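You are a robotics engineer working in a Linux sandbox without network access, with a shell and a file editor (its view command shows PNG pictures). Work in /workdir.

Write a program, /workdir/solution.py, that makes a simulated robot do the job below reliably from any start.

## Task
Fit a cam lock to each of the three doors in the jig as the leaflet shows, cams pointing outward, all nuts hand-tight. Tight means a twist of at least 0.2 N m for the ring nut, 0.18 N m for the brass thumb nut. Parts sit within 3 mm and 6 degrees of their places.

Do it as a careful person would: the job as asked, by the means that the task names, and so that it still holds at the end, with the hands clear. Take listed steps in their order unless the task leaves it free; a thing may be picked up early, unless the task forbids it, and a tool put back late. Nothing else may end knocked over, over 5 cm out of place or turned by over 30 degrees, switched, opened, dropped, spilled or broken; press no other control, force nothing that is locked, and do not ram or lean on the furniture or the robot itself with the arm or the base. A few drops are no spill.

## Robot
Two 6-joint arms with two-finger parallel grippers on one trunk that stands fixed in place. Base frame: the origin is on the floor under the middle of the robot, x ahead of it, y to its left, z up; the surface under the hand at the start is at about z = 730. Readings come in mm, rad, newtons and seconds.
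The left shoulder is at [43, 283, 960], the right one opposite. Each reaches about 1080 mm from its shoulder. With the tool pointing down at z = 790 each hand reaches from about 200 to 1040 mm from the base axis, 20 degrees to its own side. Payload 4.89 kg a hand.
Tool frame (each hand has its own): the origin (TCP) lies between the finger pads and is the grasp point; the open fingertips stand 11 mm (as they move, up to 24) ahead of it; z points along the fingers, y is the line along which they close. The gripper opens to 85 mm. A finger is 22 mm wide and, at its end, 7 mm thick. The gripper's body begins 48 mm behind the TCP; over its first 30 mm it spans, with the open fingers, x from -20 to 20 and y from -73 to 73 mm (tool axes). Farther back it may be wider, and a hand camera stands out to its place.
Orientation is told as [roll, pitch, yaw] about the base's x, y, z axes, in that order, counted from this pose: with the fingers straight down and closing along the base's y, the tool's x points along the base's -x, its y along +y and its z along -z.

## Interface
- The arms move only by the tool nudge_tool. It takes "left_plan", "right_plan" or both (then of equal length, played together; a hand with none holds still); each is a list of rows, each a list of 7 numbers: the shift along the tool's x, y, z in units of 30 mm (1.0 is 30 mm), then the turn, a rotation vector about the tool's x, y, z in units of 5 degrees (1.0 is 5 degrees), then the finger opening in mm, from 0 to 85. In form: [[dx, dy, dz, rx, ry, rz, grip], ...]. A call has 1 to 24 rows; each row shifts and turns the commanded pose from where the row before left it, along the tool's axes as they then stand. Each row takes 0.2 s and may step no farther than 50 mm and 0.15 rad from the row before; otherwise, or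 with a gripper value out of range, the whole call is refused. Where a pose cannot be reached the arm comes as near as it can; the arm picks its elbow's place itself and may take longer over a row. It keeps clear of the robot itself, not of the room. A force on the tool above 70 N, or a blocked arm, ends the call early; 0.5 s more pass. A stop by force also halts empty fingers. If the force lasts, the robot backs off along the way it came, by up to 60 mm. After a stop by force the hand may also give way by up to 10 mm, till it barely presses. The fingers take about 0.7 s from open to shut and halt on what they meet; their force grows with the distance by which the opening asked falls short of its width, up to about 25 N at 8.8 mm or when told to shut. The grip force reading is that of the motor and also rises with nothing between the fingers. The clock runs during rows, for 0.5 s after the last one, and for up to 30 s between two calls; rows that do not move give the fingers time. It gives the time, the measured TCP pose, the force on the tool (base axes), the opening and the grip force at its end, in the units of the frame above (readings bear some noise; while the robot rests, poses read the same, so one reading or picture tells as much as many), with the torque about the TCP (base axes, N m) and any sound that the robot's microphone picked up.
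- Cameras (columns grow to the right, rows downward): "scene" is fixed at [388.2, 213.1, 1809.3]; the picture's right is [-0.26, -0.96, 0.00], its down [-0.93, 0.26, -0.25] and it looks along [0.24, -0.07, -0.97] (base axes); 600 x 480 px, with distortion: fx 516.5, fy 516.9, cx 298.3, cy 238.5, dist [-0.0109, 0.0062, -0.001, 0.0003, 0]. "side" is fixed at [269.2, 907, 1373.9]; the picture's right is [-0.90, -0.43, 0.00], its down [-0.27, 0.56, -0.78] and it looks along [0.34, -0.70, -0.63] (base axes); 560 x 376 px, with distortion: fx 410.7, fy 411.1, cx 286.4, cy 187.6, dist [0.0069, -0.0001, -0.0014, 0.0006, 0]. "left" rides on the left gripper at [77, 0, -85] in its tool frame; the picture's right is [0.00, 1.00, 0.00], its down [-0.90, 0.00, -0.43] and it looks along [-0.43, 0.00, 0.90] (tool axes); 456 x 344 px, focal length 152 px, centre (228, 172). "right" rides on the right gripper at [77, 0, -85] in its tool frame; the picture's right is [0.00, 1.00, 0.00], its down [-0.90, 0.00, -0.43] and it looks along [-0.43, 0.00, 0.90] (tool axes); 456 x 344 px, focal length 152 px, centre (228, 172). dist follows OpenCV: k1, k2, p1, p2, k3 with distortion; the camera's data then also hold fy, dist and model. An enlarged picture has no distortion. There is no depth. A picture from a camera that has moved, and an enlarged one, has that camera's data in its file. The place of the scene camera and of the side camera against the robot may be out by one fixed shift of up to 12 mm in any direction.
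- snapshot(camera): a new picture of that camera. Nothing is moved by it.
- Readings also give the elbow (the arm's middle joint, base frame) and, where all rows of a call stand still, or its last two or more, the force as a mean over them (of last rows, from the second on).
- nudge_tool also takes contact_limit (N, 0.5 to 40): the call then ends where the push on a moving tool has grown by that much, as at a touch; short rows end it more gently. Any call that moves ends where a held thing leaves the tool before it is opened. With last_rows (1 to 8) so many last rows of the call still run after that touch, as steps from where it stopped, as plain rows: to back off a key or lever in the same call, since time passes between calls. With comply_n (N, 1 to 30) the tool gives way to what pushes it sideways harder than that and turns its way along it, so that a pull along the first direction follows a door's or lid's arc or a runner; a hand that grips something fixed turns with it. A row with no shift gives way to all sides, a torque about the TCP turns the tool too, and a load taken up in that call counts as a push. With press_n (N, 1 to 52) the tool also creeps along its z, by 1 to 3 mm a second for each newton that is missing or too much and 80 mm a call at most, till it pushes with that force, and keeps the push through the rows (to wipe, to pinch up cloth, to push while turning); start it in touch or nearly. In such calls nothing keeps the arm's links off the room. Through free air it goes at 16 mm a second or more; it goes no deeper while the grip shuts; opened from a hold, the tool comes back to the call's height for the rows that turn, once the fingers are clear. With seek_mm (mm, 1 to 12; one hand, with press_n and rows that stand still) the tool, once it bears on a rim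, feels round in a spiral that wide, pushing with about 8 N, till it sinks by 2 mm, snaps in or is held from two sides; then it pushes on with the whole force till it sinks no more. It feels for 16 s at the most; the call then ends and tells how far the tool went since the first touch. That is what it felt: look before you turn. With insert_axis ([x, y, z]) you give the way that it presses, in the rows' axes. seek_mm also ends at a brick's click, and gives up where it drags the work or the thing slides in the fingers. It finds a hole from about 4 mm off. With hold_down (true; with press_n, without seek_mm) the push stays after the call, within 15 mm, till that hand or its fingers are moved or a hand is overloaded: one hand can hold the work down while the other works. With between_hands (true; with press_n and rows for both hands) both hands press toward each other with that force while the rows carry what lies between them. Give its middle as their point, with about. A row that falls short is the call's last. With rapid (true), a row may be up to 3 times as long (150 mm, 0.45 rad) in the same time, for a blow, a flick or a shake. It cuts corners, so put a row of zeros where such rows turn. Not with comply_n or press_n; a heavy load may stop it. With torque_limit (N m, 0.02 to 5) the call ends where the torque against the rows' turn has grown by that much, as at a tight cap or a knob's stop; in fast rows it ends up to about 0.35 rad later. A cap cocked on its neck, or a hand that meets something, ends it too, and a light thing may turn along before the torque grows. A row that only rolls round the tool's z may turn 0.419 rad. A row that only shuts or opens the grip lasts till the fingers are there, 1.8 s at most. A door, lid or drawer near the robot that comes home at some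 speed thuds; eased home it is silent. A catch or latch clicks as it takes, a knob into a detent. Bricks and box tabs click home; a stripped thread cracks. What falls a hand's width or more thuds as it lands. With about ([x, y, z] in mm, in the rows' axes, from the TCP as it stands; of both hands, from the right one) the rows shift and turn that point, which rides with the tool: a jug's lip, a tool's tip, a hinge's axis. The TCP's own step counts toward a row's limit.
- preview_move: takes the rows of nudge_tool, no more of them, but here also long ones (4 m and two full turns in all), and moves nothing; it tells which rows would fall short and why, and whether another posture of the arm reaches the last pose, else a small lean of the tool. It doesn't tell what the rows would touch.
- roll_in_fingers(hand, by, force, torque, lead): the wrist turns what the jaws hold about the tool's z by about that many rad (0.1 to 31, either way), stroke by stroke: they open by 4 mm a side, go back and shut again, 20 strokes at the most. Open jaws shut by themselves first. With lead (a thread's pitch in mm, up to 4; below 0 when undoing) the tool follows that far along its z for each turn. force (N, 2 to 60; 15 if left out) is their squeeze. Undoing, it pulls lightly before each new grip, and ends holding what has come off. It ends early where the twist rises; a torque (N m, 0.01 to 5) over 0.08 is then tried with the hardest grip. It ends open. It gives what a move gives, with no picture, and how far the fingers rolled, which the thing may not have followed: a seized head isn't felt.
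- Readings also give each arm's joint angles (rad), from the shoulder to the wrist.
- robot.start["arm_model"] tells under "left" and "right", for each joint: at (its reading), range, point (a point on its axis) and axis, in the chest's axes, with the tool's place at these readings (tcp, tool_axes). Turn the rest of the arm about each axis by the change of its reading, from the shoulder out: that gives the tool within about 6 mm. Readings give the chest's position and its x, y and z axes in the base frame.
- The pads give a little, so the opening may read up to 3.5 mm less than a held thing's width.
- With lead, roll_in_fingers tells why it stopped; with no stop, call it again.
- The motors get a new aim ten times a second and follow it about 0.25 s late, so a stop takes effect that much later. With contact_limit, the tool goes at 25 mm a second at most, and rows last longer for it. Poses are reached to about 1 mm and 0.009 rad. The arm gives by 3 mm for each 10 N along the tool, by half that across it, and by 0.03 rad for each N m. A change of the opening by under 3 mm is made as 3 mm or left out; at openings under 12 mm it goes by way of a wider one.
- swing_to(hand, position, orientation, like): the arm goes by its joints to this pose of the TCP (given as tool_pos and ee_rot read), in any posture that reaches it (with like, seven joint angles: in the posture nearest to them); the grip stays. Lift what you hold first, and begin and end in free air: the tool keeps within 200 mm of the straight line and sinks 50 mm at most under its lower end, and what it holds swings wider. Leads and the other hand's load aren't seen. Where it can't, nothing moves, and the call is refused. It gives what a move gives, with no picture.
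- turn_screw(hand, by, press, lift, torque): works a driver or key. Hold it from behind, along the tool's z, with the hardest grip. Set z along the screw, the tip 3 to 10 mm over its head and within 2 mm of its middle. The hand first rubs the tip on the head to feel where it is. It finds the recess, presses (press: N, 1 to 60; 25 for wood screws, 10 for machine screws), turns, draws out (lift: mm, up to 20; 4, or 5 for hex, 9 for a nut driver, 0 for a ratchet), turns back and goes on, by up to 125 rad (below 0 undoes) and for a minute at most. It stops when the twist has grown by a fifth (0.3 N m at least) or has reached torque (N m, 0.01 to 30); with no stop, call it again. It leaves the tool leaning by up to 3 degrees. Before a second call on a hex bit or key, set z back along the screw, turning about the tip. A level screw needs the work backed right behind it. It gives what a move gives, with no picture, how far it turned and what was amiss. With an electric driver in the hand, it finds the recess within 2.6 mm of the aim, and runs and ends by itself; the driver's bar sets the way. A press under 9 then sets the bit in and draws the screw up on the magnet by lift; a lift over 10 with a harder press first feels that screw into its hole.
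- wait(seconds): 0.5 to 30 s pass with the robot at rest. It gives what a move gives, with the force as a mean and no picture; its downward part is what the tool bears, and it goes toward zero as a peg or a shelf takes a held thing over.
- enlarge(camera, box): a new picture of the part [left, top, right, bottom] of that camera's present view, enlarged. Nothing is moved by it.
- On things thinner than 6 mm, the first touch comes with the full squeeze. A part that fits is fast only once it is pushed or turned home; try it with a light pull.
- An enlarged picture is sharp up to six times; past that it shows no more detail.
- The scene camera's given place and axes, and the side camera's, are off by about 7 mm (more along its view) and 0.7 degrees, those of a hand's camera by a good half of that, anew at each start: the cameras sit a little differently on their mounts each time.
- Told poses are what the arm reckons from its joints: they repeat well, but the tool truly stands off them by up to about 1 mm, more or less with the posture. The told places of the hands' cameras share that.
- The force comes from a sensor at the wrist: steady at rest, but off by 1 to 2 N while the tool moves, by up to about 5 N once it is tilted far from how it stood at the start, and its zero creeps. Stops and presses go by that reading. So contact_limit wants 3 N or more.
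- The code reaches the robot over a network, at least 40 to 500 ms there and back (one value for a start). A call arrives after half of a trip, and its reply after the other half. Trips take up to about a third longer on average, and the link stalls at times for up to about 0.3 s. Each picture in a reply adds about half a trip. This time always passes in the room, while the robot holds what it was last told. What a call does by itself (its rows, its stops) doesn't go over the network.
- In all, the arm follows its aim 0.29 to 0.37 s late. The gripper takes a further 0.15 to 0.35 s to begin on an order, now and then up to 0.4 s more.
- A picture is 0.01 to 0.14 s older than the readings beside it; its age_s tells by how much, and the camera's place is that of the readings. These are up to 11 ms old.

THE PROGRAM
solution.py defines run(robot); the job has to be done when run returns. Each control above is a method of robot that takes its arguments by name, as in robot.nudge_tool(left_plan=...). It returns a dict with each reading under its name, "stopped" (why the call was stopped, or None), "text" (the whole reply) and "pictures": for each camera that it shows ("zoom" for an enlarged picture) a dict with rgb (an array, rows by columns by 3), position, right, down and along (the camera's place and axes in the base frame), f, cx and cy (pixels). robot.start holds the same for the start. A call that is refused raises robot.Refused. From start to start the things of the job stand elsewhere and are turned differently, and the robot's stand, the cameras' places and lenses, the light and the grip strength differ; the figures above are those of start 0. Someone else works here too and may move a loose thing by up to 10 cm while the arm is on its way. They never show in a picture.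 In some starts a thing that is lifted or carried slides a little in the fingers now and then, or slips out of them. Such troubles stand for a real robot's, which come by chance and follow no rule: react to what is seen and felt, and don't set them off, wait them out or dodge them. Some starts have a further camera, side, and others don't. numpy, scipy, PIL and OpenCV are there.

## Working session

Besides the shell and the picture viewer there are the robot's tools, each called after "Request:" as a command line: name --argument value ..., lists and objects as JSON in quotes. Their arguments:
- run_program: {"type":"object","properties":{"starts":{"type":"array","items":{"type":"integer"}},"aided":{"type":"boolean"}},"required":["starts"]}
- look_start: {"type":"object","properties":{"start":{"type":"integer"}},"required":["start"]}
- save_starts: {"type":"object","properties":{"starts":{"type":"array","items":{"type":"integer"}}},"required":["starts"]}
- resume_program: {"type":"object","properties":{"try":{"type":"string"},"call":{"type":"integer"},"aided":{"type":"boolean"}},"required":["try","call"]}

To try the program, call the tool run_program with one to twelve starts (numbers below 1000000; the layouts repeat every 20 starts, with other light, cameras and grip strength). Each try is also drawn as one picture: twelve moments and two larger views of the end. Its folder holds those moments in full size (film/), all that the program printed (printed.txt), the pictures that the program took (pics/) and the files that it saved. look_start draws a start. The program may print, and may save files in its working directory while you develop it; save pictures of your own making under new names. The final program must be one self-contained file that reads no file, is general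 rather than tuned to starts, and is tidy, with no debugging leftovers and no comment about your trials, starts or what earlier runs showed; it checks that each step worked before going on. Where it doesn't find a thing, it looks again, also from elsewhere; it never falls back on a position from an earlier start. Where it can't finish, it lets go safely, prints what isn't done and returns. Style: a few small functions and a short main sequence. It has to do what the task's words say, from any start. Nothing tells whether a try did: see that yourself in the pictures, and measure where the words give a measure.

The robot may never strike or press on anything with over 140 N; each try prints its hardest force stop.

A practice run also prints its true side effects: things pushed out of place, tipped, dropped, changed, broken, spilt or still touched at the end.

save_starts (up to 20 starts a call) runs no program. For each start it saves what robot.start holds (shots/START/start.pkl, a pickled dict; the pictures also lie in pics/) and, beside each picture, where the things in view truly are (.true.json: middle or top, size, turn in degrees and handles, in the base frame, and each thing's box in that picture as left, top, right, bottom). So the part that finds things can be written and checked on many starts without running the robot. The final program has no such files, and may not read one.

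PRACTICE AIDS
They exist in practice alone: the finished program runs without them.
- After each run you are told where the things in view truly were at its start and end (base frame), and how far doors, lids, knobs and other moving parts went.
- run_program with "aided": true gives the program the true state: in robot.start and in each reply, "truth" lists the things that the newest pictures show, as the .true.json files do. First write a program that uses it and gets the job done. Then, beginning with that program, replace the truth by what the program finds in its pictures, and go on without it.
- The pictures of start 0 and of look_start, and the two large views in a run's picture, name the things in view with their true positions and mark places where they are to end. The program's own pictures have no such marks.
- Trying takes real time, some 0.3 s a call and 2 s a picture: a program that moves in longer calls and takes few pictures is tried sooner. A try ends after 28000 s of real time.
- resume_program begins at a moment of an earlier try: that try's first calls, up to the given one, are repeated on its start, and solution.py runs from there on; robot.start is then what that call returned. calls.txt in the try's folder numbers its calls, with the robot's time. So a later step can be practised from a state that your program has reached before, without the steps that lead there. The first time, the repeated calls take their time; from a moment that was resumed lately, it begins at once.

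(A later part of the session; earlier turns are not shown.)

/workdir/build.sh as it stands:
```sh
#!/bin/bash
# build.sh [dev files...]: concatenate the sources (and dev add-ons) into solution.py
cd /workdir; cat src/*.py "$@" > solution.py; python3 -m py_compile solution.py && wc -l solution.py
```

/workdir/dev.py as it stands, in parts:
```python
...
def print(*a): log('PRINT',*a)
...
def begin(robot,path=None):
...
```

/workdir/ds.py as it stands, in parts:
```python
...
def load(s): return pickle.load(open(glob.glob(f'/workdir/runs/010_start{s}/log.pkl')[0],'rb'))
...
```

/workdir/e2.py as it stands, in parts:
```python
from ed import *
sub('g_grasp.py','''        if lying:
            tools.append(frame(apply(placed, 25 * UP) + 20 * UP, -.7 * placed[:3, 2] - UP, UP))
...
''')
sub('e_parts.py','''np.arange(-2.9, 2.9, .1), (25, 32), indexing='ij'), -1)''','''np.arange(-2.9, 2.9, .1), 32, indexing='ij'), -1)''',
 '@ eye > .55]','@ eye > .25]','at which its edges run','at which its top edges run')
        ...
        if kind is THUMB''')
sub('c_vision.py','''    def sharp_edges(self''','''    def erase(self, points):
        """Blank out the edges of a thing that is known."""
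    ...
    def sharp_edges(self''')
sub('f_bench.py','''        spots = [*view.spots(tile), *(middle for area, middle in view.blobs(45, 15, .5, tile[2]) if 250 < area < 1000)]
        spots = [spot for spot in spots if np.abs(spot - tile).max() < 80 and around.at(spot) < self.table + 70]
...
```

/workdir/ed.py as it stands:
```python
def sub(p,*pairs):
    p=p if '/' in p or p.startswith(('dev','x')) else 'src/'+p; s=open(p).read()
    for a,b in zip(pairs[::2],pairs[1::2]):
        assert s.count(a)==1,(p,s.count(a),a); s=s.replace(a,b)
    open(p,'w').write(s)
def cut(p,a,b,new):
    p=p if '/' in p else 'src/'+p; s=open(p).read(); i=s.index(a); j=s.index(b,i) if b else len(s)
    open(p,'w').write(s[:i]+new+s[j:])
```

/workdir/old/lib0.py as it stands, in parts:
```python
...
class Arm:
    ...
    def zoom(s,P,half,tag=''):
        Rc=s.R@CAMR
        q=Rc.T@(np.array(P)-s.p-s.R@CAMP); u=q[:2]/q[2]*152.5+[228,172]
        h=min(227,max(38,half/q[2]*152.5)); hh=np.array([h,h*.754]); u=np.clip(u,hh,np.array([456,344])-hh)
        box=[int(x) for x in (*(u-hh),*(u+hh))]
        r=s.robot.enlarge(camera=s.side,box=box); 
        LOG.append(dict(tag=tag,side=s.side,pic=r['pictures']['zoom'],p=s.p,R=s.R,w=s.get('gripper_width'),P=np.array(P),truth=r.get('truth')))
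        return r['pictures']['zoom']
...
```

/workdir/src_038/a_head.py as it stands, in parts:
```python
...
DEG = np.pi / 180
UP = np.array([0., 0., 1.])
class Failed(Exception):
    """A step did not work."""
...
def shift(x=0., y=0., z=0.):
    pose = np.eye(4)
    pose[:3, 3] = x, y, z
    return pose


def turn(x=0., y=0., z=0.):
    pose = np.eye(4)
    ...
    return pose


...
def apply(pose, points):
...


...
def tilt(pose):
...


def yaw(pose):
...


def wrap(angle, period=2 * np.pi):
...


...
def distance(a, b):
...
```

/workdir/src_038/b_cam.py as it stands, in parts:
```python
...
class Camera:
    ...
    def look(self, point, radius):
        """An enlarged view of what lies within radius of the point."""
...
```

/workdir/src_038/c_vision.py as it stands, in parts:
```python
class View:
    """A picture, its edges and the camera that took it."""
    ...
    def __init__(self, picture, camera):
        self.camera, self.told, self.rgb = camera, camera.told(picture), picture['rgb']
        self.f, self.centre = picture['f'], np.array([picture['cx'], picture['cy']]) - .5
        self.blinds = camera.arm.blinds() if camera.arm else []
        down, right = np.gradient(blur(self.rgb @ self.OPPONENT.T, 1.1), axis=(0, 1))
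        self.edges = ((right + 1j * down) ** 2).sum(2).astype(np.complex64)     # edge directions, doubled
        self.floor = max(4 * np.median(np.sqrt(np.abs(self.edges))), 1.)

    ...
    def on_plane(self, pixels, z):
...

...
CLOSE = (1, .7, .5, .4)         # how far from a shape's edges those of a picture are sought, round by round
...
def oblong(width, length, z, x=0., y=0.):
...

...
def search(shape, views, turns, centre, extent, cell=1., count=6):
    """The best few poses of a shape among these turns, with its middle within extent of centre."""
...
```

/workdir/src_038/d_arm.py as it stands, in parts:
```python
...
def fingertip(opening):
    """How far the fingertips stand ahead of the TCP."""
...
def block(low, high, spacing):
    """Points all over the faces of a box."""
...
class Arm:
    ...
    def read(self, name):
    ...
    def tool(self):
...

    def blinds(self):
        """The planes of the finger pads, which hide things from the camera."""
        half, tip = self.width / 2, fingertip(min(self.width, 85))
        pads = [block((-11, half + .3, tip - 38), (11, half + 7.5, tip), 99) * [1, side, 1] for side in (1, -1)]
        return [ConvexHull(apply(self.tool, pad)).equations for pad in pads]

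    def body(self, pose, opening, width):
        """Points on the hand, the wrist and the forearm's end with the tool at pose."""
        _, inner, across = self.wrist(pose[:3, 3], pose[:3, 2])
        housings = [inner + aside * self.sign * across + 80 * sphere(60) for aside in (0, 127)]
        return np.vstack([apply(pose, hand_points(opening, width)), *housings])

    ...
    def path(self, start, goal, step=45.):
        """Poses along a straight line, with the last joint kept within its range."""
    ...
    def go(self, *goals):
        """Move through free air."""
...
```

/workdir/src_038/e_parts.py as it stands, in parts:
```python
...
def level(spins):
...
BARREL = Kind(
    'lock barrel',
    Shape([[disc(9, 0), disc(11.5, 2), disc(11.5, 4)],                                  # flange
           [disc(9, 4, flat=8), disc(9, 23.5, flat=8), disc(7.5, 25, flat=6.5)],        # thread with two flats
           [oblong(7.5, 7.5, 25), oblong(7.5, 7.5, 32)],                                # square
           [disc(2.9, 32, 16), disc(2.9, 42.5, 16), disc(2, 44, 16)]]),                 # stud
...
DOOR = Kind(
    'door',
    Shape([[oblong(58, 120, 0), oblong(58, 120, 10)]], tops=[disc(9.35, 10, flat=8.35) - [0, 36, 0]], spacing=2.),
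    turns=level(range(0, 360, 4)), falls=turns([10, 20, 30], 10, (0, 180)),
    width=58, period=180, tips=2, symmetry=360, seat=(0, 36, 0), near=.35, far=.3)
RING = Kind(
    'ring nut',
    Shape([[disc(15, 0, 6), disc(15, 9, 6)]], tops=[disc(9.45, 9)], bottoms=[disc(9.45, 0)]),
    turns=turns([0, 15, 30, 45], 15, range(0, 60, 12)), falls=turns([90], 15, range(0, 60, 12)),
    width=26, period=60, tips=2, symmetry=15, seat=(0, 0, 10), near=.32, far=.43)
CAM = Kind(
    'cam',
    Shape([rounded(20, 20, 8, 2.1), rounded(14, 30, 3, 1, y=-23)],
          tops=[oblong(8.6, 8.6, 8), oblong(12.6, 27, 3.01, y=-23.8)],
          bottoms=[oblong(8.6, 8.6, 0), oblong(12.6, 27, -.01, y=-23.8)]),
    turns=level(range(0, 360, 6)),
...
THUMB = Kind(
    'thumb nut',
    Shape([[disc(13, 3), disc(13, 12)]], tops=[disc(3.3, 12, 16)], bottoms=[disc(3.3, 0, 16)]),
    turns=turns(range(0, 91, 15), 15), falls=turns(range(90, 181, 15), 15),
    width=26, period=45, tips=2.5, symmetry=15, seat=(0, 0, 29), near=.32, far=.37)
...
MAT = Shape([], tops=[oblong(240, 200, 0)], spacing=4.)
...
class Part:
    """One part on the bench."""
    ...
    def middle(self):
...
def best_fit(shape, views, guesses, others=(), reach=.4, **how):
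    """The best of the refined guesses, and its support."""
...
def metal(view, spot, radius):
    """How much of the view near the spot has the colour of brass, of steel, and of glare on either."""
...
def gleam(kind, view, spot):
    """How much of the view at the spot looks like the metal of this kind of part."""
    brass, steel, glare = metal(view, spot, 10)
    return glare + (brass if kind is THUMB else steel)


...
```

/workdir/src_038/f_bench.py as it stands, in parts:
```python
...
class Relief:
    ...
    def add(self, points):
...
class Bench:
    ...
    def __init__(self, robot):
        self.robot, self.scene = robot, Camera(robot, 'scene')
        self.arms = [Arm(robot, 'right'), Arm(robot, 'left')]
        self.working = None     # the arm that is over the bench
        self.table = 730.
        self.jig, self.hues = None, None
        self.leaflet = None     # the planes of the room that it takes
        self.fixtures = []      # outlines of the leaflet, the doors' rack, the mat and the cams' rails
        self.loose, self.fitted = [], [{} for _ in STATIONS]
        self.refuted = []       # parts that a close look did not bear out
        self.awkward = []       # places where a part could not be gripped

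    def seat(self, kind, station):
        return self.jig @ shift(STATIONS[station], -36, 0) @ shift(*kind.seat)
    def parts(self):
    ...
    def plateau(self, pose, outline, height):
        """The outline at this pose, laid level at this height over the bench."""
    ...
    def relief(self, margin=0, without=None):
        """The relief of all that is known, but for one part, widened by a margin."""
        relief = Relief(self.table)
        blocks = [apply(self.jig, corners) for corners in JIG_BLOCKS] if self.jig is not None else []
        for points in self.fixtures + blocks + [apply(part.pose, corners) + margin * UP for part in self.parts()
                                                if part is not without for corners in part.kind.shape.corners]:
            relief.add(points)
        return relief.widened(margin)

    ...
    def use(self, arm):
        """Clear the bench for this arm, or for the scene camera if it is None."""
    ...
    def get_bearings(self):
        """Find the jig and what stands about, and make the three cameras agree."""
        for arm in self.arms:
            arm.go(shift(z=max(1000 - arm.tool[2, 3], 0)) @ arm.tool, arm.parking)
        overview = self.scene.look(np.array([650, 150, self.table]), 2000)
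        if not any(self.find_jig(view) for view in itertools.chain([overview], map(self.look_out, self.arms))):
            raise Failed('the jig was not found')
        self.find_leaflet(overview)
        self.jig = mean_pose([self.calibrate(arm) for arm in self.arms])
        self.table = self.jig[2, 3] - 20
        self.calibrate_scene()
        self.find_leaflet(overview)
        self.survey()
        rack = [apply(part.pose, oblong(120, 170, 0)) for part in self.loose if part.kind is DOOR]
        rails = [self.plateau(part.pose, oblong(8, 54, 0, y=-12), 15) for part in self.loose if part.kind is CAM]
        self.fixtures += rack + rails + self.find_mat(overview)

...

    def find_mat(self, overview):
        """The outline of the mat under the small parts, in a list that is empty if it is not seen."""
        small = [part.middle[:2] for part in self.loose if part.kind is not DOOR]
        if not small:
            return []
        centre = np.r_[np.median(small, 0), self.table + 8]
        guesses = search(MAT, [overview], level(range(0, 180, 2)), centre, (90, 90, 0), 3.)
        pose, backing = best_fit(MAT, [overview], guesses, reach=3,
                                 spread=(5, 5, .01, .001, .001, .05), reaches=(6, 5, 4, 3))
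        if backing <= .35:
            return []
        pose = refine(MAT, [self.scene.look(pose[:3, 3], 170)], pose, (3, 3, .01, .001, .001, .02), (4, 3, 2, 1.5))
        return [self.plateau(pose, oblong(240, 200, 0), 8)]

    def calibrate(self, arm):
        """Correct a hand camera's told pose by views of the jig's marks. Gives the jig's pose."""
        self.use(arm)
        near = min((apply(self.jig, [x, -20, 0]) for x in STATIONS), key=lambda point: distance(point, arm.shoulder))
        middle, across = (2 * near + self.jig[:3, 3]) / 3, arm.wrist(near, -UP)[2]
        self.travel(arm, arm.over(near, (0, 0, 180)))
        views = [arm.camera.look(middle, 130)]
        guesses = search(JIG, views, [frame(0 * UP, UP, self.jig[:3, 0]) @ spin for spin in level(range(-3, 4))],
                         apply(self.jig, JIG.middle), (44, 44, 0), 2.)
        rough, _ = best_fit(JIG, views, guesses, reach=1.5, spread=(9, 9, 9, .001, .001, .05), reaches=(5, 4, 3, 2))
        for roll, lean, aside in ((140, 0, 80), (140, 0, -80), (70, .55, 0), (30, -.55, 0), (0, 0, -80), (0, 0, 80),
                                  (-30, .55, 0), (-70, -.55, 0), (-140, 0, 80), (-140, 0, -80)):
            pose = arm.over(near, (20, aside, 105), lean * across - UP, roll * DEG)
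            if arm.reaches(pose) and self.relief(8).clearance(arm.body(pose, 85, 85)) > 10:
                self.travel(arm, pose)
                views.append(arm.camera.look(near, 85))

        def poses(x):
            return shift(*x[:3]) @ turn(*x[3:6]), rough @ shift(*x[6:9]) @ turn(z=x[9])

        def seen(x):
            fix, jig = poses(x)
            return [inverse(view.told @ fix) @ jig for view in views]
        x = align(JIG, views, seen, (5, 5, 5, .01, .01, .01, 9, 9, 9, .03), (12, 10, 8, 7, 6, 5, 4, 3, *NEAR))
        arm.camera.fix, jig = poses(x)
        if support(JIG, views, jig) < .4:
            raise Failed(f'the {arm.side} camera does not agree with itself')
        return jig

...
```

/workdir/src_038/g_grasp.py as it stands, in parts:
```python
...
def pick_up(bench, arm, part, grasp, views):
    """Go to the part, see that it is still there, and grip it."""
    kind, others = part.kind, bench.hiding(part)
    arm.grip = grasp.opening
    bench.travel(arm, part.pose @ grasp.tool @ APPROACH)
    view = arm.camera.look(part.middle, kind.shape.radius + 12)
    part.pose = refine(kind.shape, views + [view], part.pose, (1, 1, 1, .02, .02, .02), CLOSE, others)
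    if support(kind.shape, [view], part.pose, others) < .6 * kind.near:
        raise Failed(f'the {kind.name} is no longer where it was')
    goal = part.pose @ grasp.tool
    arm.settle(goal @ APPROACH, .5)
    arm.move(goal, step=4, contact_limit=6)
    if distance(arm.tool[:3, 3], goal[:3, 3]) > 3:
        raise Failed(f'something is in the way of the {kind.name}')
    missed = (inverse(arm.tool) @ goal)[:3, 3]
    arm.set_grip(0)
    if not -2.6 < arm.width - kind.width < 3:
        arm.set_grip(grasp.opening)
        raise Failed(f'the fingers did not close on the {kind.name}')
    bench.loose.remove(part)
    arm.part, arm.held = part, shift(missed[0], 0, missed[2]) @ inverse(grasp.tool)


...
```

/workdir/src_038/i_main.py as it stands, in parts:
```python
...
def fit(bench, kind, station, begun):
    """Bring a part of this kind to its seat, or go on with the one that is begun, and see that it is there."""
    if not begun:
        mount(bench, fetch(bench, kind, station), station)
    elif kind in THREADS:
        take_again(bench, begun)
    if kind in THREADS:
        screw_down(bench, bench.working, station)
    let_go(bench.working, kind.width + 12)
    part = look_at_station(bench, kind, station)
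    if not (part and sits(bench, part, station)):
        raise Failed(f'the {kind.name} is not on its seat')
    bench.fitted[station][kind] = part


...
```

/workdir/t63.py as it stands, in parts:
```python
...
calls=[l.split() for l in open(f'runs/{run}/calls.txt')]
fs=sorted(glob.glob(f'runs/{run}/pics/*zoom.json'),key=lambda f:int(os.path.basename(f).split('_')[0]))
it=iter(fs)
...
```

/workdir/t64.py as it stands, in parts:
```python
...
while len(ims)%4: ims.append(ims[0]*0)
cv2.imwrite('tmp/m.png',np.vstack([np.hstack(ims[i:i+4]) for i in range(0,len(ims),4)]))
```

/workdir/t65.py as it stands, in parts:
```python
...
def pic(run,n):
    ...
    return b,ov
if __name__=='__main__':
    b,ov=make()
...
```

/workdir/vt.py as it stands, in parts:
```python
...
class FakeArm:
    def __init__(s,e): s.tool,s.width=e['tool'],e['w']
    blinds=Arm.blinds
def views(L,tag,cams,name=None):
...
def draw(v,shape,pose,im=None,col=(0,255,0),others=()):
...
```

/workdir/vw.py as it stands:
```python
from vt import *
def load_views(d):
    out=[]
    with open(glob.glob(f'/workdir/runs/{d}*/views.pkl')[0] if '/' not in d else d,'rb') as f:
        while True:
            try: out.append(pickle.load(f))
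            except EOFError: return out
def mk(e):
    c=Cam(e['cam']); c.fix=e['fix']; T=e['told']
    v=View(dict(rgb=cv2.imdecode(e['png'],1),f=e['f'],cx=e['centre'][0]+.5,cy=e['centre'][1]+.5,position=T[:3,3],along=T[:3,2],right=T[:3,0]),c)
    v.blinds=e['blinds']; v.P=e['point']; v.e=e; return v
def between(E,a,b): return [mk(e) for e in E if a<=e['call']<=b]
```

```bash
cd /workdir && cat > x9.py <<'E'
def run(robot):
    b=begin(robot)
    for arm in b.arms: arm.go(shift(z=max(1000 - arm.tool[2, 3], 0)) @ arm.tool, arm.parking)
    T=b.robot.snapshot(camera='scene')['truth']
    c=np.r_[np.median([t['centre'][:2] for t in T if 'nut' in t['name'] or 'lock' in t['name']],0),738]
    for r in (200,260): b.scene.look(c,r)
E
./build.sh dev.py x9.py
```

```text
1747 solution.py
```

Request:
run_program --starts '[234,224,232,231]' --aided true

```text
start 234: the program ran to its end; ended at 7 s after 5 calls; force stops 0; side effects: none; picture: runs/040_start234/film.png
truly, at the start (base frame, mm): door jig middle [646.0, 219.0, 742.0], turned -94.0 degrees; lock barrel middle [712.0, 48.0, 748.0], turned 172.0 degrees; red pigeonhole door middle [595.0, 540.0, 752.0], turned -100.0 degrees; lock cam middle [645.0, -23.0, 749.0], turned -91.0 degrees; lock barrel middle [698.0, -33.0, 760.0], turned -82.0 degrees; yellow pigeonhole door middle [580.0, 454.0, 752.0], turned -100.0 degrees; lock cam middle [644.0, -85.0, 749.0], turned -91.0 degrees; lock barrel middle [546.0, -220.0, 739.0], turned -171.0 degrees; blue pigeonhole door middle [610.0, 627.0, 752.0], turned -100.0 degrees; lock cam middle [643.0, -147.0, 749.0], turned -91.0 degrees; ring nut middle [576.0, -22.0, 742.0], turned -91.0 degrees; brass thumb nut middle [523.0, 48.0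, 736.0], turned 124.0 degrees; ring nut middle [575.0, -84.0, 742.0], turned -91.0 degrees; brass thumb nut middle [520.0, -83.0, 744.0], turned -91.0 degrees; ring nut middle [728.0, -180.0, 741.0], turned -170.0 degrees; brass thumb nut middle [590.0, -191.0, 740.0], turned -169.0 degrees
truly, at the end (base frame, mm): door jig middle [646.0, 219.0, 742.0], turned -94.0 degrees; lock barrel middle [712.0, 48.0, 748.0], turned 172.0 degrees; red pigeonhole door middle [595.0, 540.0, 752.0], turned -100.0 degrees; lock cam middle [645.0, -23.0, 749.0], turned -91.0 degrees; lock barrel middle [698.0, -33.0, 760.0], turned -82.0 degrees; yellow pigeonhole door middle [580.0, 454.0, 752.0], turned -100.0 degrees; lock cam middle [644.0, -85.0, 749.0], turned -91.0 degrees; lock barrel middle [546.0, -220.0, 739.0], turned -171.0 degrees; blue pigeonhole door middle [610.0, 627.0, 752.0], turned -100.0 degrees; lock cam middle [643.0, -147.0, 749.0], turned -91.0 degrees; ring nut middle [576.0, -22.0, 742.0], turned -91.0 degrees; brass thumb nut middle [523.0, 48.0, 736.0], turned 124.0 degrees; ring nut middle [575.0, -84.0, 742.0], turned -91.0 degrees; brass thumb nut middle [520.0, -83.0, 744.0], turned -91.0 degrees; ring nut middle [728.0, -180.0, 741.0], turned -170.0 degrees; brass thumb nut middle [590.0, -191.0, 740.0], turned -169.0 degrees

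start 224: the program ran to its end; ended at 9 s after 5 calls; force stops 0; side effects: none; picture: runs/040_start224/film.png
truly, at the start (base frame, mm): door jig middle [667.0, 210.0, 742.0], turned -90.0 degrees; lock barrel middle [757.0, -18.0, 760.0], turned -90.0 degrees; red pigeonhole door middle [640.0, 547.0, 752.0], turned -103.0 degrees; lock cam middle [696.0, -18.0, 749.0], turned -90.0 degrees; lock barrel middle [757.0, -80.0, 760.0], turned -90.0 degrees; yellow pigeonhole door middle [621.0, 461.0, 752.0], turned -103.0 degrees; lock cam middle [696.0, -80.0, 749.0], turned -90.0 degrees; lock barrel middle [821.0, -163.0, 739.0], turned -87.0 degrees; blue pigeonhole door middle [660.0, 633.0, 752.0], turned -103.0 degrees; lock cam middle [696.0, -142.0, 749.0], turned -90.0 degrees; ring nut middle [555.0, 63.0, 734.0], turned -109.0 degrees; brass thumb nut middle [611.0, -13.0, 744.0], turned 177.0 degrees; ring nut middle [609.0, -91.0, 742.0], turned -88.0 degrees; brass thumb nut middle [563.0, -68.0, 744.0], turned 14.0 degrees; ring nut middle [588.0, -186.0, 740.0], turned 106.0 degrees; brass thumb nut middle [572.0, -142.0, 744.0], turned -90.0 degrees
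truly, at the end (base frame, mm): door jig middle [667.0, 210.0, 742.0], turned -90.0 degrees; lock barrel middle [757.0, -18.0, 760.0], turned -90.0 degrees; red pigeonhole door middle [640.0, 547.0, 752.0], turned -103.0 degrees; lock cam middle [696.0, -18.0, 749.0], turned -90.0 degrees; lock barrel middle [757.0, -80.0, 760.0], turned -90.0 degrees; yellow pigeonhole door middle [621.0, 461.0, 752.0], turned -103.0 degrees; lock cam middle [696.0, -80.0, 749.0], turned -90.0 degrees; lock barrel middle [821.0, -163.0, 739.0], turned -87.0 degrees; blue pigeonhole door middle [660.0, 633.0, 752.0], turned -103.0 degrees; lock cam middle [696.0, -142.0, 749.0], turned -90.0 degrees; ring nut middle [555.0, 63.0, 734.0], turned -109.0 degrees; brass thumb nut middle [611.0, -13.0, 744.0], turned 177.0 degrees; ring nut middle [609.0, -91.0, 742.0], turned -88.0 degrees; brass thumb nut middle [563.0, -68.0, 744.0], turned 14.0 degrees; ring nut middle [588.0, -186.0, 740.0], turned 106.0 degrees; brass thumb nut middle [572.0, -142.0, 744.0], turned -90.0 degrees

start 232: the program ran to its end; ended at 8 s after 5 calls; force stops 0; side effects: none; picture: runs/040_start232/film.png
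truly, at the start (base frame, mm): door jig middle [617.0, 60.0, 742.0], turned -90.0 degrees; lock barrel middle [746.0, -83.0, 738.0], turned -56.0 degrees; red pigeonhole door middle [625.0, 398.0, 752.0], turned -95.0 degrees; lock cam middle [646.0, -168.0, 749.0], turned -90.0 degrees; lock barrel middle [711.0, -192.0, 760.0], turned 71.0 degrees; yellow pigeonhole door middle [618.0, 310.0, 752.0], turned -95.0 degrees; lock cam middle [646.0, -230.0, 749.0], turned -90.0 degrees; lock barrel middle [610.0, -367.0, 739.0], turned -172.0 degrees; blue pigeonhole door middle [633.0, 485.0, 752.0], turned -95.0 degrees; lock cam middle [646.0, -292.0, 749.0], turned -90.0 degrees; ring nut middle [503.0, -96.0, 734.0], turned 170.0 degrees; brass thumb nut middle [522.0, -168.0, 744.0], turned -90.0 degrees; ring nut middle [577.0, -230.0, 742.0], turned -90.0 degrees; brass thumb nut middle [522.0, -230.0, 744.0], turned -90.0 degrees; ring nut middle [678.0, -339.0, 739.0], turned -35.0 degrees; brass thumb nut middle [532.0, -315.0, 744.0], turned -146.0 degrees
truly, at the end (base frame, mm): door jig middle [617.0, 60.0, 742.0], turned -90.0 degrees; lock barrel middle [746.0, -83.0, 738.0], turned -56.0 degrees; red pigeonhole door middle [625.0, 398.0, 752.0], turned -95.0 degrees; lock cam middle [646.0, -168.0, 749.0], turned -90.0 degrees; lock barrel middle [711.0, -192.0, 760.0], turned 71.0 degrees; yellow pigeonhole door middle [618.0, 310.0, 752.0], turned -95.0 degrees; lock cam middle [646.0, -230.0, 749.0], turned -90.0 degrees; lock barrel middle [610.0, -367.0, 739.0], turned -172.0 degrees; blue pigeonhole door middle [633.0, 485.0, 752.0], turned -95.0 degrees; lock cam middle [646.0, -292.0, 749.0], turned -90.0 degrees; ring nut middle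 [503.0, -96.0, 734.0], turned 170.0 degrees; brass thumb nut middle [522.0, -168.0, 744.0], turned -90.0 degrees; ring nut middle [577.0, -230.0, 742.0], turned -90.0 degrees; brass thumb nut middle [522.0, -230.0, 744.0], turned -90.0 degrees; ring nut middle [678.0, -339.0, 739.0], turned -35.0 degrees; brass thumb nut middle [532.0, -315.0, 744.0], turned -146.0 degrees

start 231: the program ran to its end; ended at 8 s after 5 calls; force stops 0; side effects: none; picture: runs/040_start231/film.png
truly, at the start (base frame, mm): door jig middle [643.0, 154.0, 742.0], turned -86.0 degrees; lock barrel middle [708.0, -79.0, 760.0], turned -87.0 degrees; red pigeonhole door middle [574.0, 478.0, 752.0], turned -99.0 degrees; lock cam middle [647.0, -82.0, 749.0], turned -87.0 degrees; lock barrel middle [711.0, -141.0, 760.0], turned -87.0 degrees; yellow pigeonhole door middle [560.0, 391.0, 752.0], turned -99.0 degrees; lock cam middle [650.0, -144.0, 749.0], turned -87.0 degrees; lock barrel middle [715.0, -203.0, 760.0], turned -87.0 degrees; blue pigeonhole door middle [587.0, 565.0, 752.0], turned -99.0 degrees; lock cam middle [654.0, -206.0, 749.0], turned -87.0 degrees; ring nut middle [580.0, -61.0, 742.0], turned 142.0 degrees; brass thumb nut middle [513.0, -42.0, 738.0], turned 81.0 degrees; ring nut middle [582.0, -147.0, 742.0], turned -87.0 degrees; brass thumb nut middle [527.0, -150.0, 744.0], turned -87.0 degrees; ring nut middle [575.0, -199.0, 742.0], turned 68.0 degrees; brass thumb nut middle [492.0, -198.0, 740.0], turned 144.0 degrees
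truly, at the end (base frame, mm): door jig middle [643.0, 154.0, 742.0], turned -86.0 degrees; lock barrel middle [708.0, -79.0, 760.0], turned -87.0 degrees; red pigeonhole door middle [574.0, 478.0, 752.0], turned -99.0 degrees; lock cam middle [647.0, -82.0, 749.0], turned -87.0 degrees; lock barrel middle [711.0, -141.0, 760.0], turned -87.0 degrees; yellow pigeonhole door middle [560.0, 391.0, 752.0], turned -99.0 degrees; lock cam middle [650.0, -144.0, 749.0], turned -87.0 degrees; lock barrel middle [715.0, -203.0, 760.0], turned -87.0 degrees; blue pigeonhole door middle [587.0, 565.0, 752.0], turned -99.0 degrees; lock cam middle [654.0, -206.0, 749.0], turned -87.0 degrees; ring nut middle [580.0, -61.0, 742.0], turned 142.0 degrees; brass thumb nut middle [513.0, -42.0, 738.0], turned 81.0 degrees; ring nut middle [582.0, -147.0, 742.0], turned -87.0 degrees; brass thumb nut middle [527.0, -150.0, 744.0], turned -87.0 degrees; ring nut middle [575.0, -199.0, 742.0], turned 68.0 degrees; brass thumb nut middle [492.0, -198.0, 740.0], turned 144.0 degrees
```

```bash
cd /workdir && ./build.sh && cat > t75.py <<'E'
from t65 import *
def test(name,v,centre):
    out=[]
    for cell in (2.,3.):
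        guesses=search(MAT,[v],level(range(0,180,2)),centre,(90,90,0),cell)
        fits=sorted((best_fit(MAT,[v],[g],reach=2,spread=(5,5,.01,.001,.001,.05),reaches=(5,4,3,2)) for g in guesses),key=lambda f:-f[1])
        far=[f for f in fits if distance(f[0][:3,3],fits[0][0][:3,3])>10 or abs(wrap(yaw(f[0])-yaw(fits[0][0]),np.pi))>.2]+[(0,0)]
        out+=[fits[0][0][:2,3].round(),round(yaw(fits[0][0])/DEG),'%.2f/%.2f'%(fits[0][1],far[0][1])]
    print(name,round(v.f),*out,flush=True)
for d in sorted(glob.glob('runs/040_*')):
    for e in load_views(d+'/views.pkl'): test(d[5:],mk(e),e['point'])
rng=np.random.default_rng(0)
for d in sorted(glob.glob('runs/03[38]_start*')):
    fs=sorted(glob.glob(d+'/pics/*zoom.json'),key=lambda f:int(os.path.basename(f).split('_')[0]))
    for f in [f for f in fs[45:140] if (lambda j:j['position'][2]>1500 and 1380<j['f']<1750)(json.load(open(f)))][:1]:
        v=View(pic(d[5:],int(os.path.basename(f).split('_')[0])),Cam('scene')); c=v.on_plane(np.array([300,240]),738)
        test(d[5:]+' '+str(c[:2].round()),v,c+np.r_[rng.uniform(-40,40,2),0])
E
OMP_NUM_THREADS=1 python3 t75.py
```

```text
1648 solution.py
040_start224 1750 [645. -93.] 1 0.56/0.40 [645. -95.] 0 0.55/0.37
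040_start224 1348 [645. -92.] 0 0.53/0.38 [645. -95.] 0 0.50/0.38
040_start231 1294 [ 610. -146.] 4 0.58/0.38 [ 610. -146.] 4 0.58/0.38
040_start231 999 [ 610. -147.] 4 0.55/0.37 [ 613. -147.] 4 0.50/0.36
040_start232 1295 [ 605. -229.] 0 0.61/0.32 [ 605. -229.] 0 0.61/0.32
040_start232 995 [ 605. -229.] 0 0.56/0.30 [ 605. -229.] 0 0.56/0.30
040_start234 1286 [610. -82.] -1 0.43/0.27 [610. -82.] 179 0.43/0.27
040_start234 991 [609. -80.] 178 0.30/0.25 [609. -82.] 179 0.36/0.24
033_start206 [772. 298.] 1728 [859. 294.] 100 0.55/0.38 [859. 294.] 100 0.54/0.36
033_start212 [ 619. -213.] 1528 [ 618. -216.] 0 0.58/0.35 [ 615. -216.] 0 0.55/0.35
033_start213 [ 652. -204.] 1748 [597. -81.] -1 0.34/0.27 [596. -89.] 0 0.33/0.25
038_start228 [646. 522.] 1736 [604. 591.] 91 0.45/0.42 [587. 591.] 91 0.42/0.35
038_start231 [ 613. -145.] 1513 [ 610. -146.] 4 0.59/0.39 [ 610. -146.] 4 0.59/0.38
038_start232 [ 609. -224.] 1520 [ 605. -229.] 0 0.56/0.30 [ 605. -229.] 0 0.56/0.28
038_start235 [850.  35.] 1748 [938.  63.] 91 0.41/0.38 [898.  42.] 2 0.38/0.33
```

```bash
cd /workdir && python3 - <<'E'
from ed import *
cut('f_bench.py','    def find_mat(','    def calibrate(','''    def find_mat(self):
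        """The outline of the mat under the small parts, in a list that is empty if it is not seen."""
        small = [part.middle[:2] for part in self.loose if part.kind is not DOOR]
        if not small:
            return []
        self.use(None)
        centre = np.r_[np.median(small, 0), self.table + 8]
        views = [self.scene.look(centre, 200)]
        guesses = search(MAT, views, level(range(0, 180, 2)), centre, (90, 90, 0), 2.)
        pose, backing = best_fit(MAT, views, guesses, reach=2,
                                 spread=(5, 5, .01, .001, .001, .05), reaches=(5, 4, 3, 2))
        return [self.plateau(pose, oblong(240, 200, 0), 8)] if backing > .28 else []

''')
sub('f_bench.py','self.find_mat(overview)','self.find_mat()',
'''        self.awkward = []       # places where a part could not be gripped
''','''        self.awkward = []       # places where a part could not be gripped
        self.bumps = []         # outlines of the fingertips where they met something unknown
''',
'''        for points in self.fixtures + blocks + [apply(part.pose, corners) + margin * UP for part in self.parts()
                                                if part is not without for corners in part.kind.shape.corners]:
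            relief.add(points)''','''        solids = [apply(part.pose, corners) + margin * UP
                  for part in self.parts() if part is not without for corners in part.kind.shape.corners]
        for points in self.fixtures + self.bumps + blocks + solids:
            relief.add(points)''')
cut('d_arm.py','    def blinds(self):','    def body(','''    def pads(self):
        """The corners of the two finger pads."""
        half, tip = self.width / 2, fingertip(min(self.width, 85))
        pad = block((-11, half + .3, tip - 38), (11, half + 7.5, tip), 99)
        return [apply(self.tool, pad * [1, side, 1]) for side in (1, -1)]

''')
sub('b_cam.py' if 'blinds = camera' in open('src/b_cam.py').read() else 'c_vision.py',
"self.blinds = camera.arm.blinds() if camera.arm else []","self.blinds = [ConvexHull(pad).equations for pad in camera.arm.pads()] if camera.arm else []")
sub('g_grasp.py','''        raise Failed(f'something is in the way of the {kind.name}')''','''        bench.bumps += [np.minimum(pad, pad[:, 2].min() + 2, where=UP > 0, out=pad) for pad in arm.pads()]
        raise Failed(f'something is in the way of the {kind.name}')''')
sub('g_grasp.py','''[np.minimum(pad, pad[:, 2].min() + 2, where=UP > 0, out=pad) for pad in arm.pads()]''','''[pad * [1, 1, 0] + (pad[:, 2].min() + 2) * UP for pad in arm.pads()]''')
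sub('i_main.py','''    bench.fitted[station][kind] = part
''','''    bench.fitted[station][kind], bench.bumps = part, []
''')
sub('e_parts.py','''    brass, steel, glare = metal(view, spot, 10)''','''    brass, steel, glare = metal(view, spot, 14 if kind is RING else 10)''')
E
sed -i 's/blinds=Arm.blinds/pads=Arm.pads/' vt.py; ./build.sh; awk 'length>120{print FILENAME": "FNR}' src/*.py; cat > t76.py <<'E'
# gleam of true and false close fits in the dev runs
from vw import *
import collections
K={'lock barrel':BARREL,'ring nut':RING,'lock cam':CAM,'brass thumb nut':THUMB}
res=collections.defaultdict(list)
for d in sorted(glob.glob('runs/03[0-7]_*/views.pkl')):
    for e in load_views(d):
        if e['by']!='close_views' or not e['truth']: continue
        v=None
        for t in e['truth']:
            if t['name'] in K and distance(t['centre'],e['point'])<6:
                v=v or mk(e); c=np.array(t['centre'],float)
                res[t['name'],'jig' if c[2]>756 and (c[2]>763 or 'barrel' not in t['name']) else 'off'].append((d,e['call'],[gleam(k,v,c) for k in (BARREL,RING,THUMB)]))
for k,L in sorted(res.items()):
    g=np.array([x[2] for x in L]); n=len(g)//3*3; 
    m=np.array([g[i:i+3].mean(0) for i in range(len(g)-2) if L[i][0]==L[i+2][0] and L[i+2][1]-L[i][1]<=6])
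    print(k,len(m),'as steel10',np.percentile(m[:,0],[0,2,50,98]).round(2),'as ring',np.percentile(m[:,1],[0,2,50,98]).round(2),'as thumb',np.percentile(m[:,2],[0,2,50,98]).round(2))
E
OMP_NUM_THREADS=1 timeout 570 python3 t76.py
```

```text
1650 solution.py
('brass thumb nut', 'jig') 69 as steel10 [0.04 0.05 0.36 0.71] as ring [0.03 0.03 0.31 0.64] as thumb [0.9  0.93 1.04 1.4 ]
('brass thumb nut', 'off') 59 as steel10 [0.01 0.04 0.58 0.97] as ring [0.05 0.07 0.52 0.86] as thumb [0.7  0.78 1.09 1.46]
('lock barrel', 'jig') 163 as steel10 [0.86 0.88 1.01 1.2 ] as ring [0.5  0.54 0.76 1.24] as thumb [0.   0.   0.09 0.21]
('lock barrel', 'off') 112 as steel10 [0.99 1.   1.06 1.13] as ring [0.99 1.   1.05 1.1 ] as thumb [0.   0.   0.06 0.13]
('lock cam', 'jig') 185 as steel10 [0.28 0.31 0.73 1.19] as ring [0.25 0.28 0.61 0.97] as thumb [0.   0.02 0.38 0.8 ]
('lock cam', 'off') 143 as steel10 [1.   1.   1.12 1.34] as ring [0.98 0.98 1.09 1.25] as thumb [0.   0.   0.12 0.34]
('ring nut', 'jig') 71 as steel10 [0.99 1.01 1.12 1.24] as ring [0.89 0.9  1.09 1.23] as thumb [0.   0.01 0.13 0.26]
('ring nut', 'off') 66 as steel10 [0.99 0.99 1.08 1.12] as ring [1.   1.   1.18 1.27] as thumb [0.   0.   0.08 0.12]
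```

```bash
cd /workdir && cat > t77.py <<'E'
# compact list of a plain run: groups of pictures
import subprocess,sys,re
import numpy as np
run,t0,t1=sys.argv[1],float(sys.argv[2]),float(sys.argv[3])
L=[l.replace('[',' ').replace(']',' ').split() for l in subprocess.run(['python3','t63.py',run,'0','9999'],capture_output=True,text=True).stdout.splitlines()]
G=[]
for l in L:
    n,t=int(l[0]),float(l[1])
    if not t0<=t<=t1: continue
    if G and n-G[-1][-1][0]<=2 and (l[3]=='scene')==(G[-1][-1][3] is None) and (l[3]=='scene' or len(G[-1])<3) and t-G[-1][-1][1]<(9 if l[3]=='scene' else 2.6): G[-1].append((n,t,l[2],None if l[3]=='scene' else [float(x) for x in l[4:7]]))
    else: G.append([(n,t,l[2],None if l[3]=='scene' else [float(x) for x in l[4:7]])])
print(' | '.join('%d/%ds #%s %s'%(g[0][0],g[0][1],g[0][2],'scene x%d'%len(g) if g[0][3] is None else 'x%d %d,%d,%d'%(len(g),*g[len(g)//2][3])) for g in G))
E
python3 t77.py 038_start233 960 1300; echo; python3 t77.py 038_start234 1000 1300; echo; python3 t77.py 038_start229 380 900; echo;  python3 t77.py 038_start230 380 800
```

```text
544/1014s #599 x3 616,112,786 | 557/1027s #613 x1 616,112,783 | 561/1032s #617 x3 606,108,847 | 567/1040s #623 x3 637,-15,831 | 573/1046s #629 x1 660,-17,804 | 578/1056s #634 x3 625,383,850 | 591/1075s #648 x3 578,311,867 | 597/1083s #654 x3 637,-76,830 | 603/1090s #660 x1 661,-78,805 | 609/1101s #666 x3 630,283,850 | 619/1116s #676 x3 584,211,867 | 625/1124s #682 x3 637,-139,830 | 631/1131s #689 x1 661,-140,805 | 639/1144s #697 x3 637,183,851 | 652/1164s #710 x3 591,111,867 | 660/1173s #718 x3 591,111,867 | 668/1182s #726 x3 592,111,866 | 674/1188s #733 x3 500,-1,821 | 680/1195s #739 x1 510,-6,799 | 688/1210s #747 x3 567,377,850

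586/1066s #644 x3 602,123,785 | 598/1079s #656 x1 602,124,782 | 602/1083s #660 x3 601,113,846 | 610/1100s #668 x3 634,-16,838 | 616/1107s #675 x1 656,-20,805 | 623/1119s #682 x3 649,388,852 | 636/1139s #695 x3 593,324,867 | 642/1147s #701 x3 634,-80,831 | 648/1154s #707 x1 655,-82,805 | 654/1164s #714 x3 641,288,851 | 667/1184s #727 x3 586,224,867 | 673/1192s #733 x3 633,-142,831 | 679/1199s #739 x1 654,-144,806 | 687/1212s #747 x3 634,189,850 | 706/1240s #767 x3 578,124,867 | 714/1249s #775 x3 578,124,867 | 722/1258s #783 x3 578,124,867 | 728/1264s #789 x3 514,53,822 | 734/1271s #795 x1 522,50,792 | 739/1281s #800 x3 574,383,851

185/394s #221 x1 499,-2,861 | 187/397s #223 x2 571,11,828 | 199/423s #236 x2 577,3,857 | 203/428s #240 x1 595,92,857 | 207/442s #245 x3 652,361,881 | 213/451s #251 x1 662,364,803 | 219/463s #257 x1 804,148,862 | 221/466s #260 x1 697,68,862 | 223/469s #262 x1 753,104,819 | 234/491s #274 x2 747,111,887 | 238/497s #278 x1 716,28,889 | 240/501s #280 x3 645,275,880 | 246/509s #286 x1 655,276,803 | 251/520s #292 x1 723,89,863 | 253/523s #294 x1 616,8,862 | 259/539s #300 x3 644,67,858 | 267/551s #309 x3 644,67,858 | 273/561s #315 x3 511,104,863 | 279/570s #321 x1 520,101,785 | 287/587s #330 x2 723,89,862 | 291/593s #334 x1 673,44,819 | 301/615s #345 x3 668,50,888 | 307/625s #351 x3 660,447,880 | 313/634s #357 x1 670,451,804 | 320/649s #365 x1 645,29,863 | 322/652s #367 x2 595,-17,821 | 334/677s #380 x3 588,-9,888 | 340/688s #386 x2 673,-189,824 | 344/694s #390 x1 745,-133,824 | 346/701s #392 x1 674,-179,799 | 353/716s #400 x1 799,99,849 | 355/719s #402 x1 713,204,850 | 357/722s #404 x1 732,132,822 | 404/859s #454 x1 734,133,785 | 413/872s #463 x1 733,133,782 | 417/878s #467 x3 723,127,846 | 424/894s #475 x3 669,-309,820

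224/393s #262 x3 571,-64,838 | 230/402s #268 x1 580,-59,796 | 238/415s #277 x3 712,27,862 | 252/440s #292 x3 672,-41,858 | 259/453s #299 x3 727,393,880 | 265/459s #306 x1 738,393,805 | 270/469s #311 x3 710,91,863 | 284/493s #326 x3 708,160,889 | 290/499s #332 x3 735,303,880 | 298/511s #341 x3 708,63,889 | 304/522s #347 scene x31 | 336/542s #380 x3 402,630,905 | 339/543s #383 x1 402,630,905 | 341/546s #385 x2 849,629,903 | 344/550s #388 x3 550,630,904 | 348/552s #392 x2 700,630,905 | 351/555s #395 x3 735,304,880 | 357/562s #401 x1 745,306,805 | 363/573s #408 x3 712,-8,862 | 377/597s #422 x3 708,59,888 | 383/604s #429 x3 722,479,880 | 389/611s #435 x1 732,480,803 | 397/626s #443 x3 711,-108,863 | 410/650s #457 x3 707,-41,888 | 416/657s #463 x3 678,-144,824 | 422/664s #469 x1 686,-149,798 | 427/675s #475 x3 670,233,851
```

```bash
cd /workdir && cat > t78.py <<'E'
from t65 import *
import os
def trio(run,n):
    ids=sorted(int(os.path.basename(f).split('_')[0]) for f in glob.glob(f'runs/{run}/pics/*zoom.json')); k=ids.index(n); return ids[k:k+3]
def look(run,n,kind,c,ext,count=3):
    ids=trio(run,n)[:count]; views=[View(pic(run,i),Cam('left')) for i in ids]; cell=2. if kind is DOOR else 1.4
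    guesses=search(kind.shape,views,kind.turns,np.array(c,float),ext,cell,8)
    if kind.falls: guesses += search(kind.shape, views, turn(z=yaw(guesses[0])) @ kind.falls, np.array(c,float), ext, cell, 3)
    fits=sorted((best_fit(kind.shape,views,[g],reaches=(2*cell,1.5*cell,*CLOSE)) for g in guesses),key=lambda f:-f[1])
    p=Part(kind,fits[0][0]); print(run,ids,kind.name,p.middle,'t%.0f y%.0f'%(tilt(p.pose)/DEG,yaw(p.pose)/DEG),np.array([f[1] for f in fits[:3]]),np.array([gleam(kind,v,p.middle) for v in views]))
    return [cv2.resize(draw(v,kind.shape,p.pose),(380,287)) for v in views]
if __name__=='__main__':
    ims=look('038_start233',710,CAM,(601,112,781),(8,8,12))+look('038_start233',718,CAM,(601,112,781),(8,8,12))[:1]
    ims+=look('038_start234',767,CAM,(589,122,781),(8,8,12))+look('038_start234',775,CAM,(589,122,781),(8,8,12))[:1]
    ims+=look('038_start230',332,DOOR,(744,306,750),(21,21,16))+look('038_start230',395,DOOR,(744,306,750),(21,21,16))[:1]
    ims+=look('038_start229',292,BARREL,(653,71,768),(8,8,8),2)+look('038_start229',330,BARREL,(653,71,768),(8,8,8),2)
    cv2.imwrite('tmp/m.png',np.vstack([np.hstack(ims[i:i+4]) for i in range(0,16,4)])[...,::-1])
E
OMP_NUM_THREADS=1 python3 t78.py
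```

```text
038_start233 [710, 712, 714] cam [596.72 108.86 774.79] t10 y-85 [0.4  0.39 0.39] [0.86 0.88 0.85]
038_start233 [718, 720, 722] cam [597.13 108.93 773.95] t10 y-85 [0.44 0.43 0.43] [0.87 0.89 0.86]
038_start234 [767, 769, 771] cam [590.   126.58 766.57] t7 y-94 [0.47 0.47 0.47] [0.88 0.9  0.89]
038_start234 [775, 777, 779] cam [589.95 126.88 766.93] t7 y-94 [0.48 0.48 0.48] [0.9  0.9  0.89]
038_start230 [332, 334, 336] door [743.9  302.54 747.49] t0 y-85 [0.61 0.61 0.61] [0. 0. 0.]
038_start230 [395, 397, 399] door [742.78 302.48 747.92] t1 y-85 [0.58 0.58 0.58] [0. 1. 0.]
038_start229 [292, 294] lock barrel [649.74  74.03 773.29] t1 y39 [0.27 0.15 0.12] [0.85 1.21]
038_start229 [330, 332] lock barrel [649.65  74.16 773.06] t1 y37 [0.3  0.14 0.12] [1.26 0.88]
```

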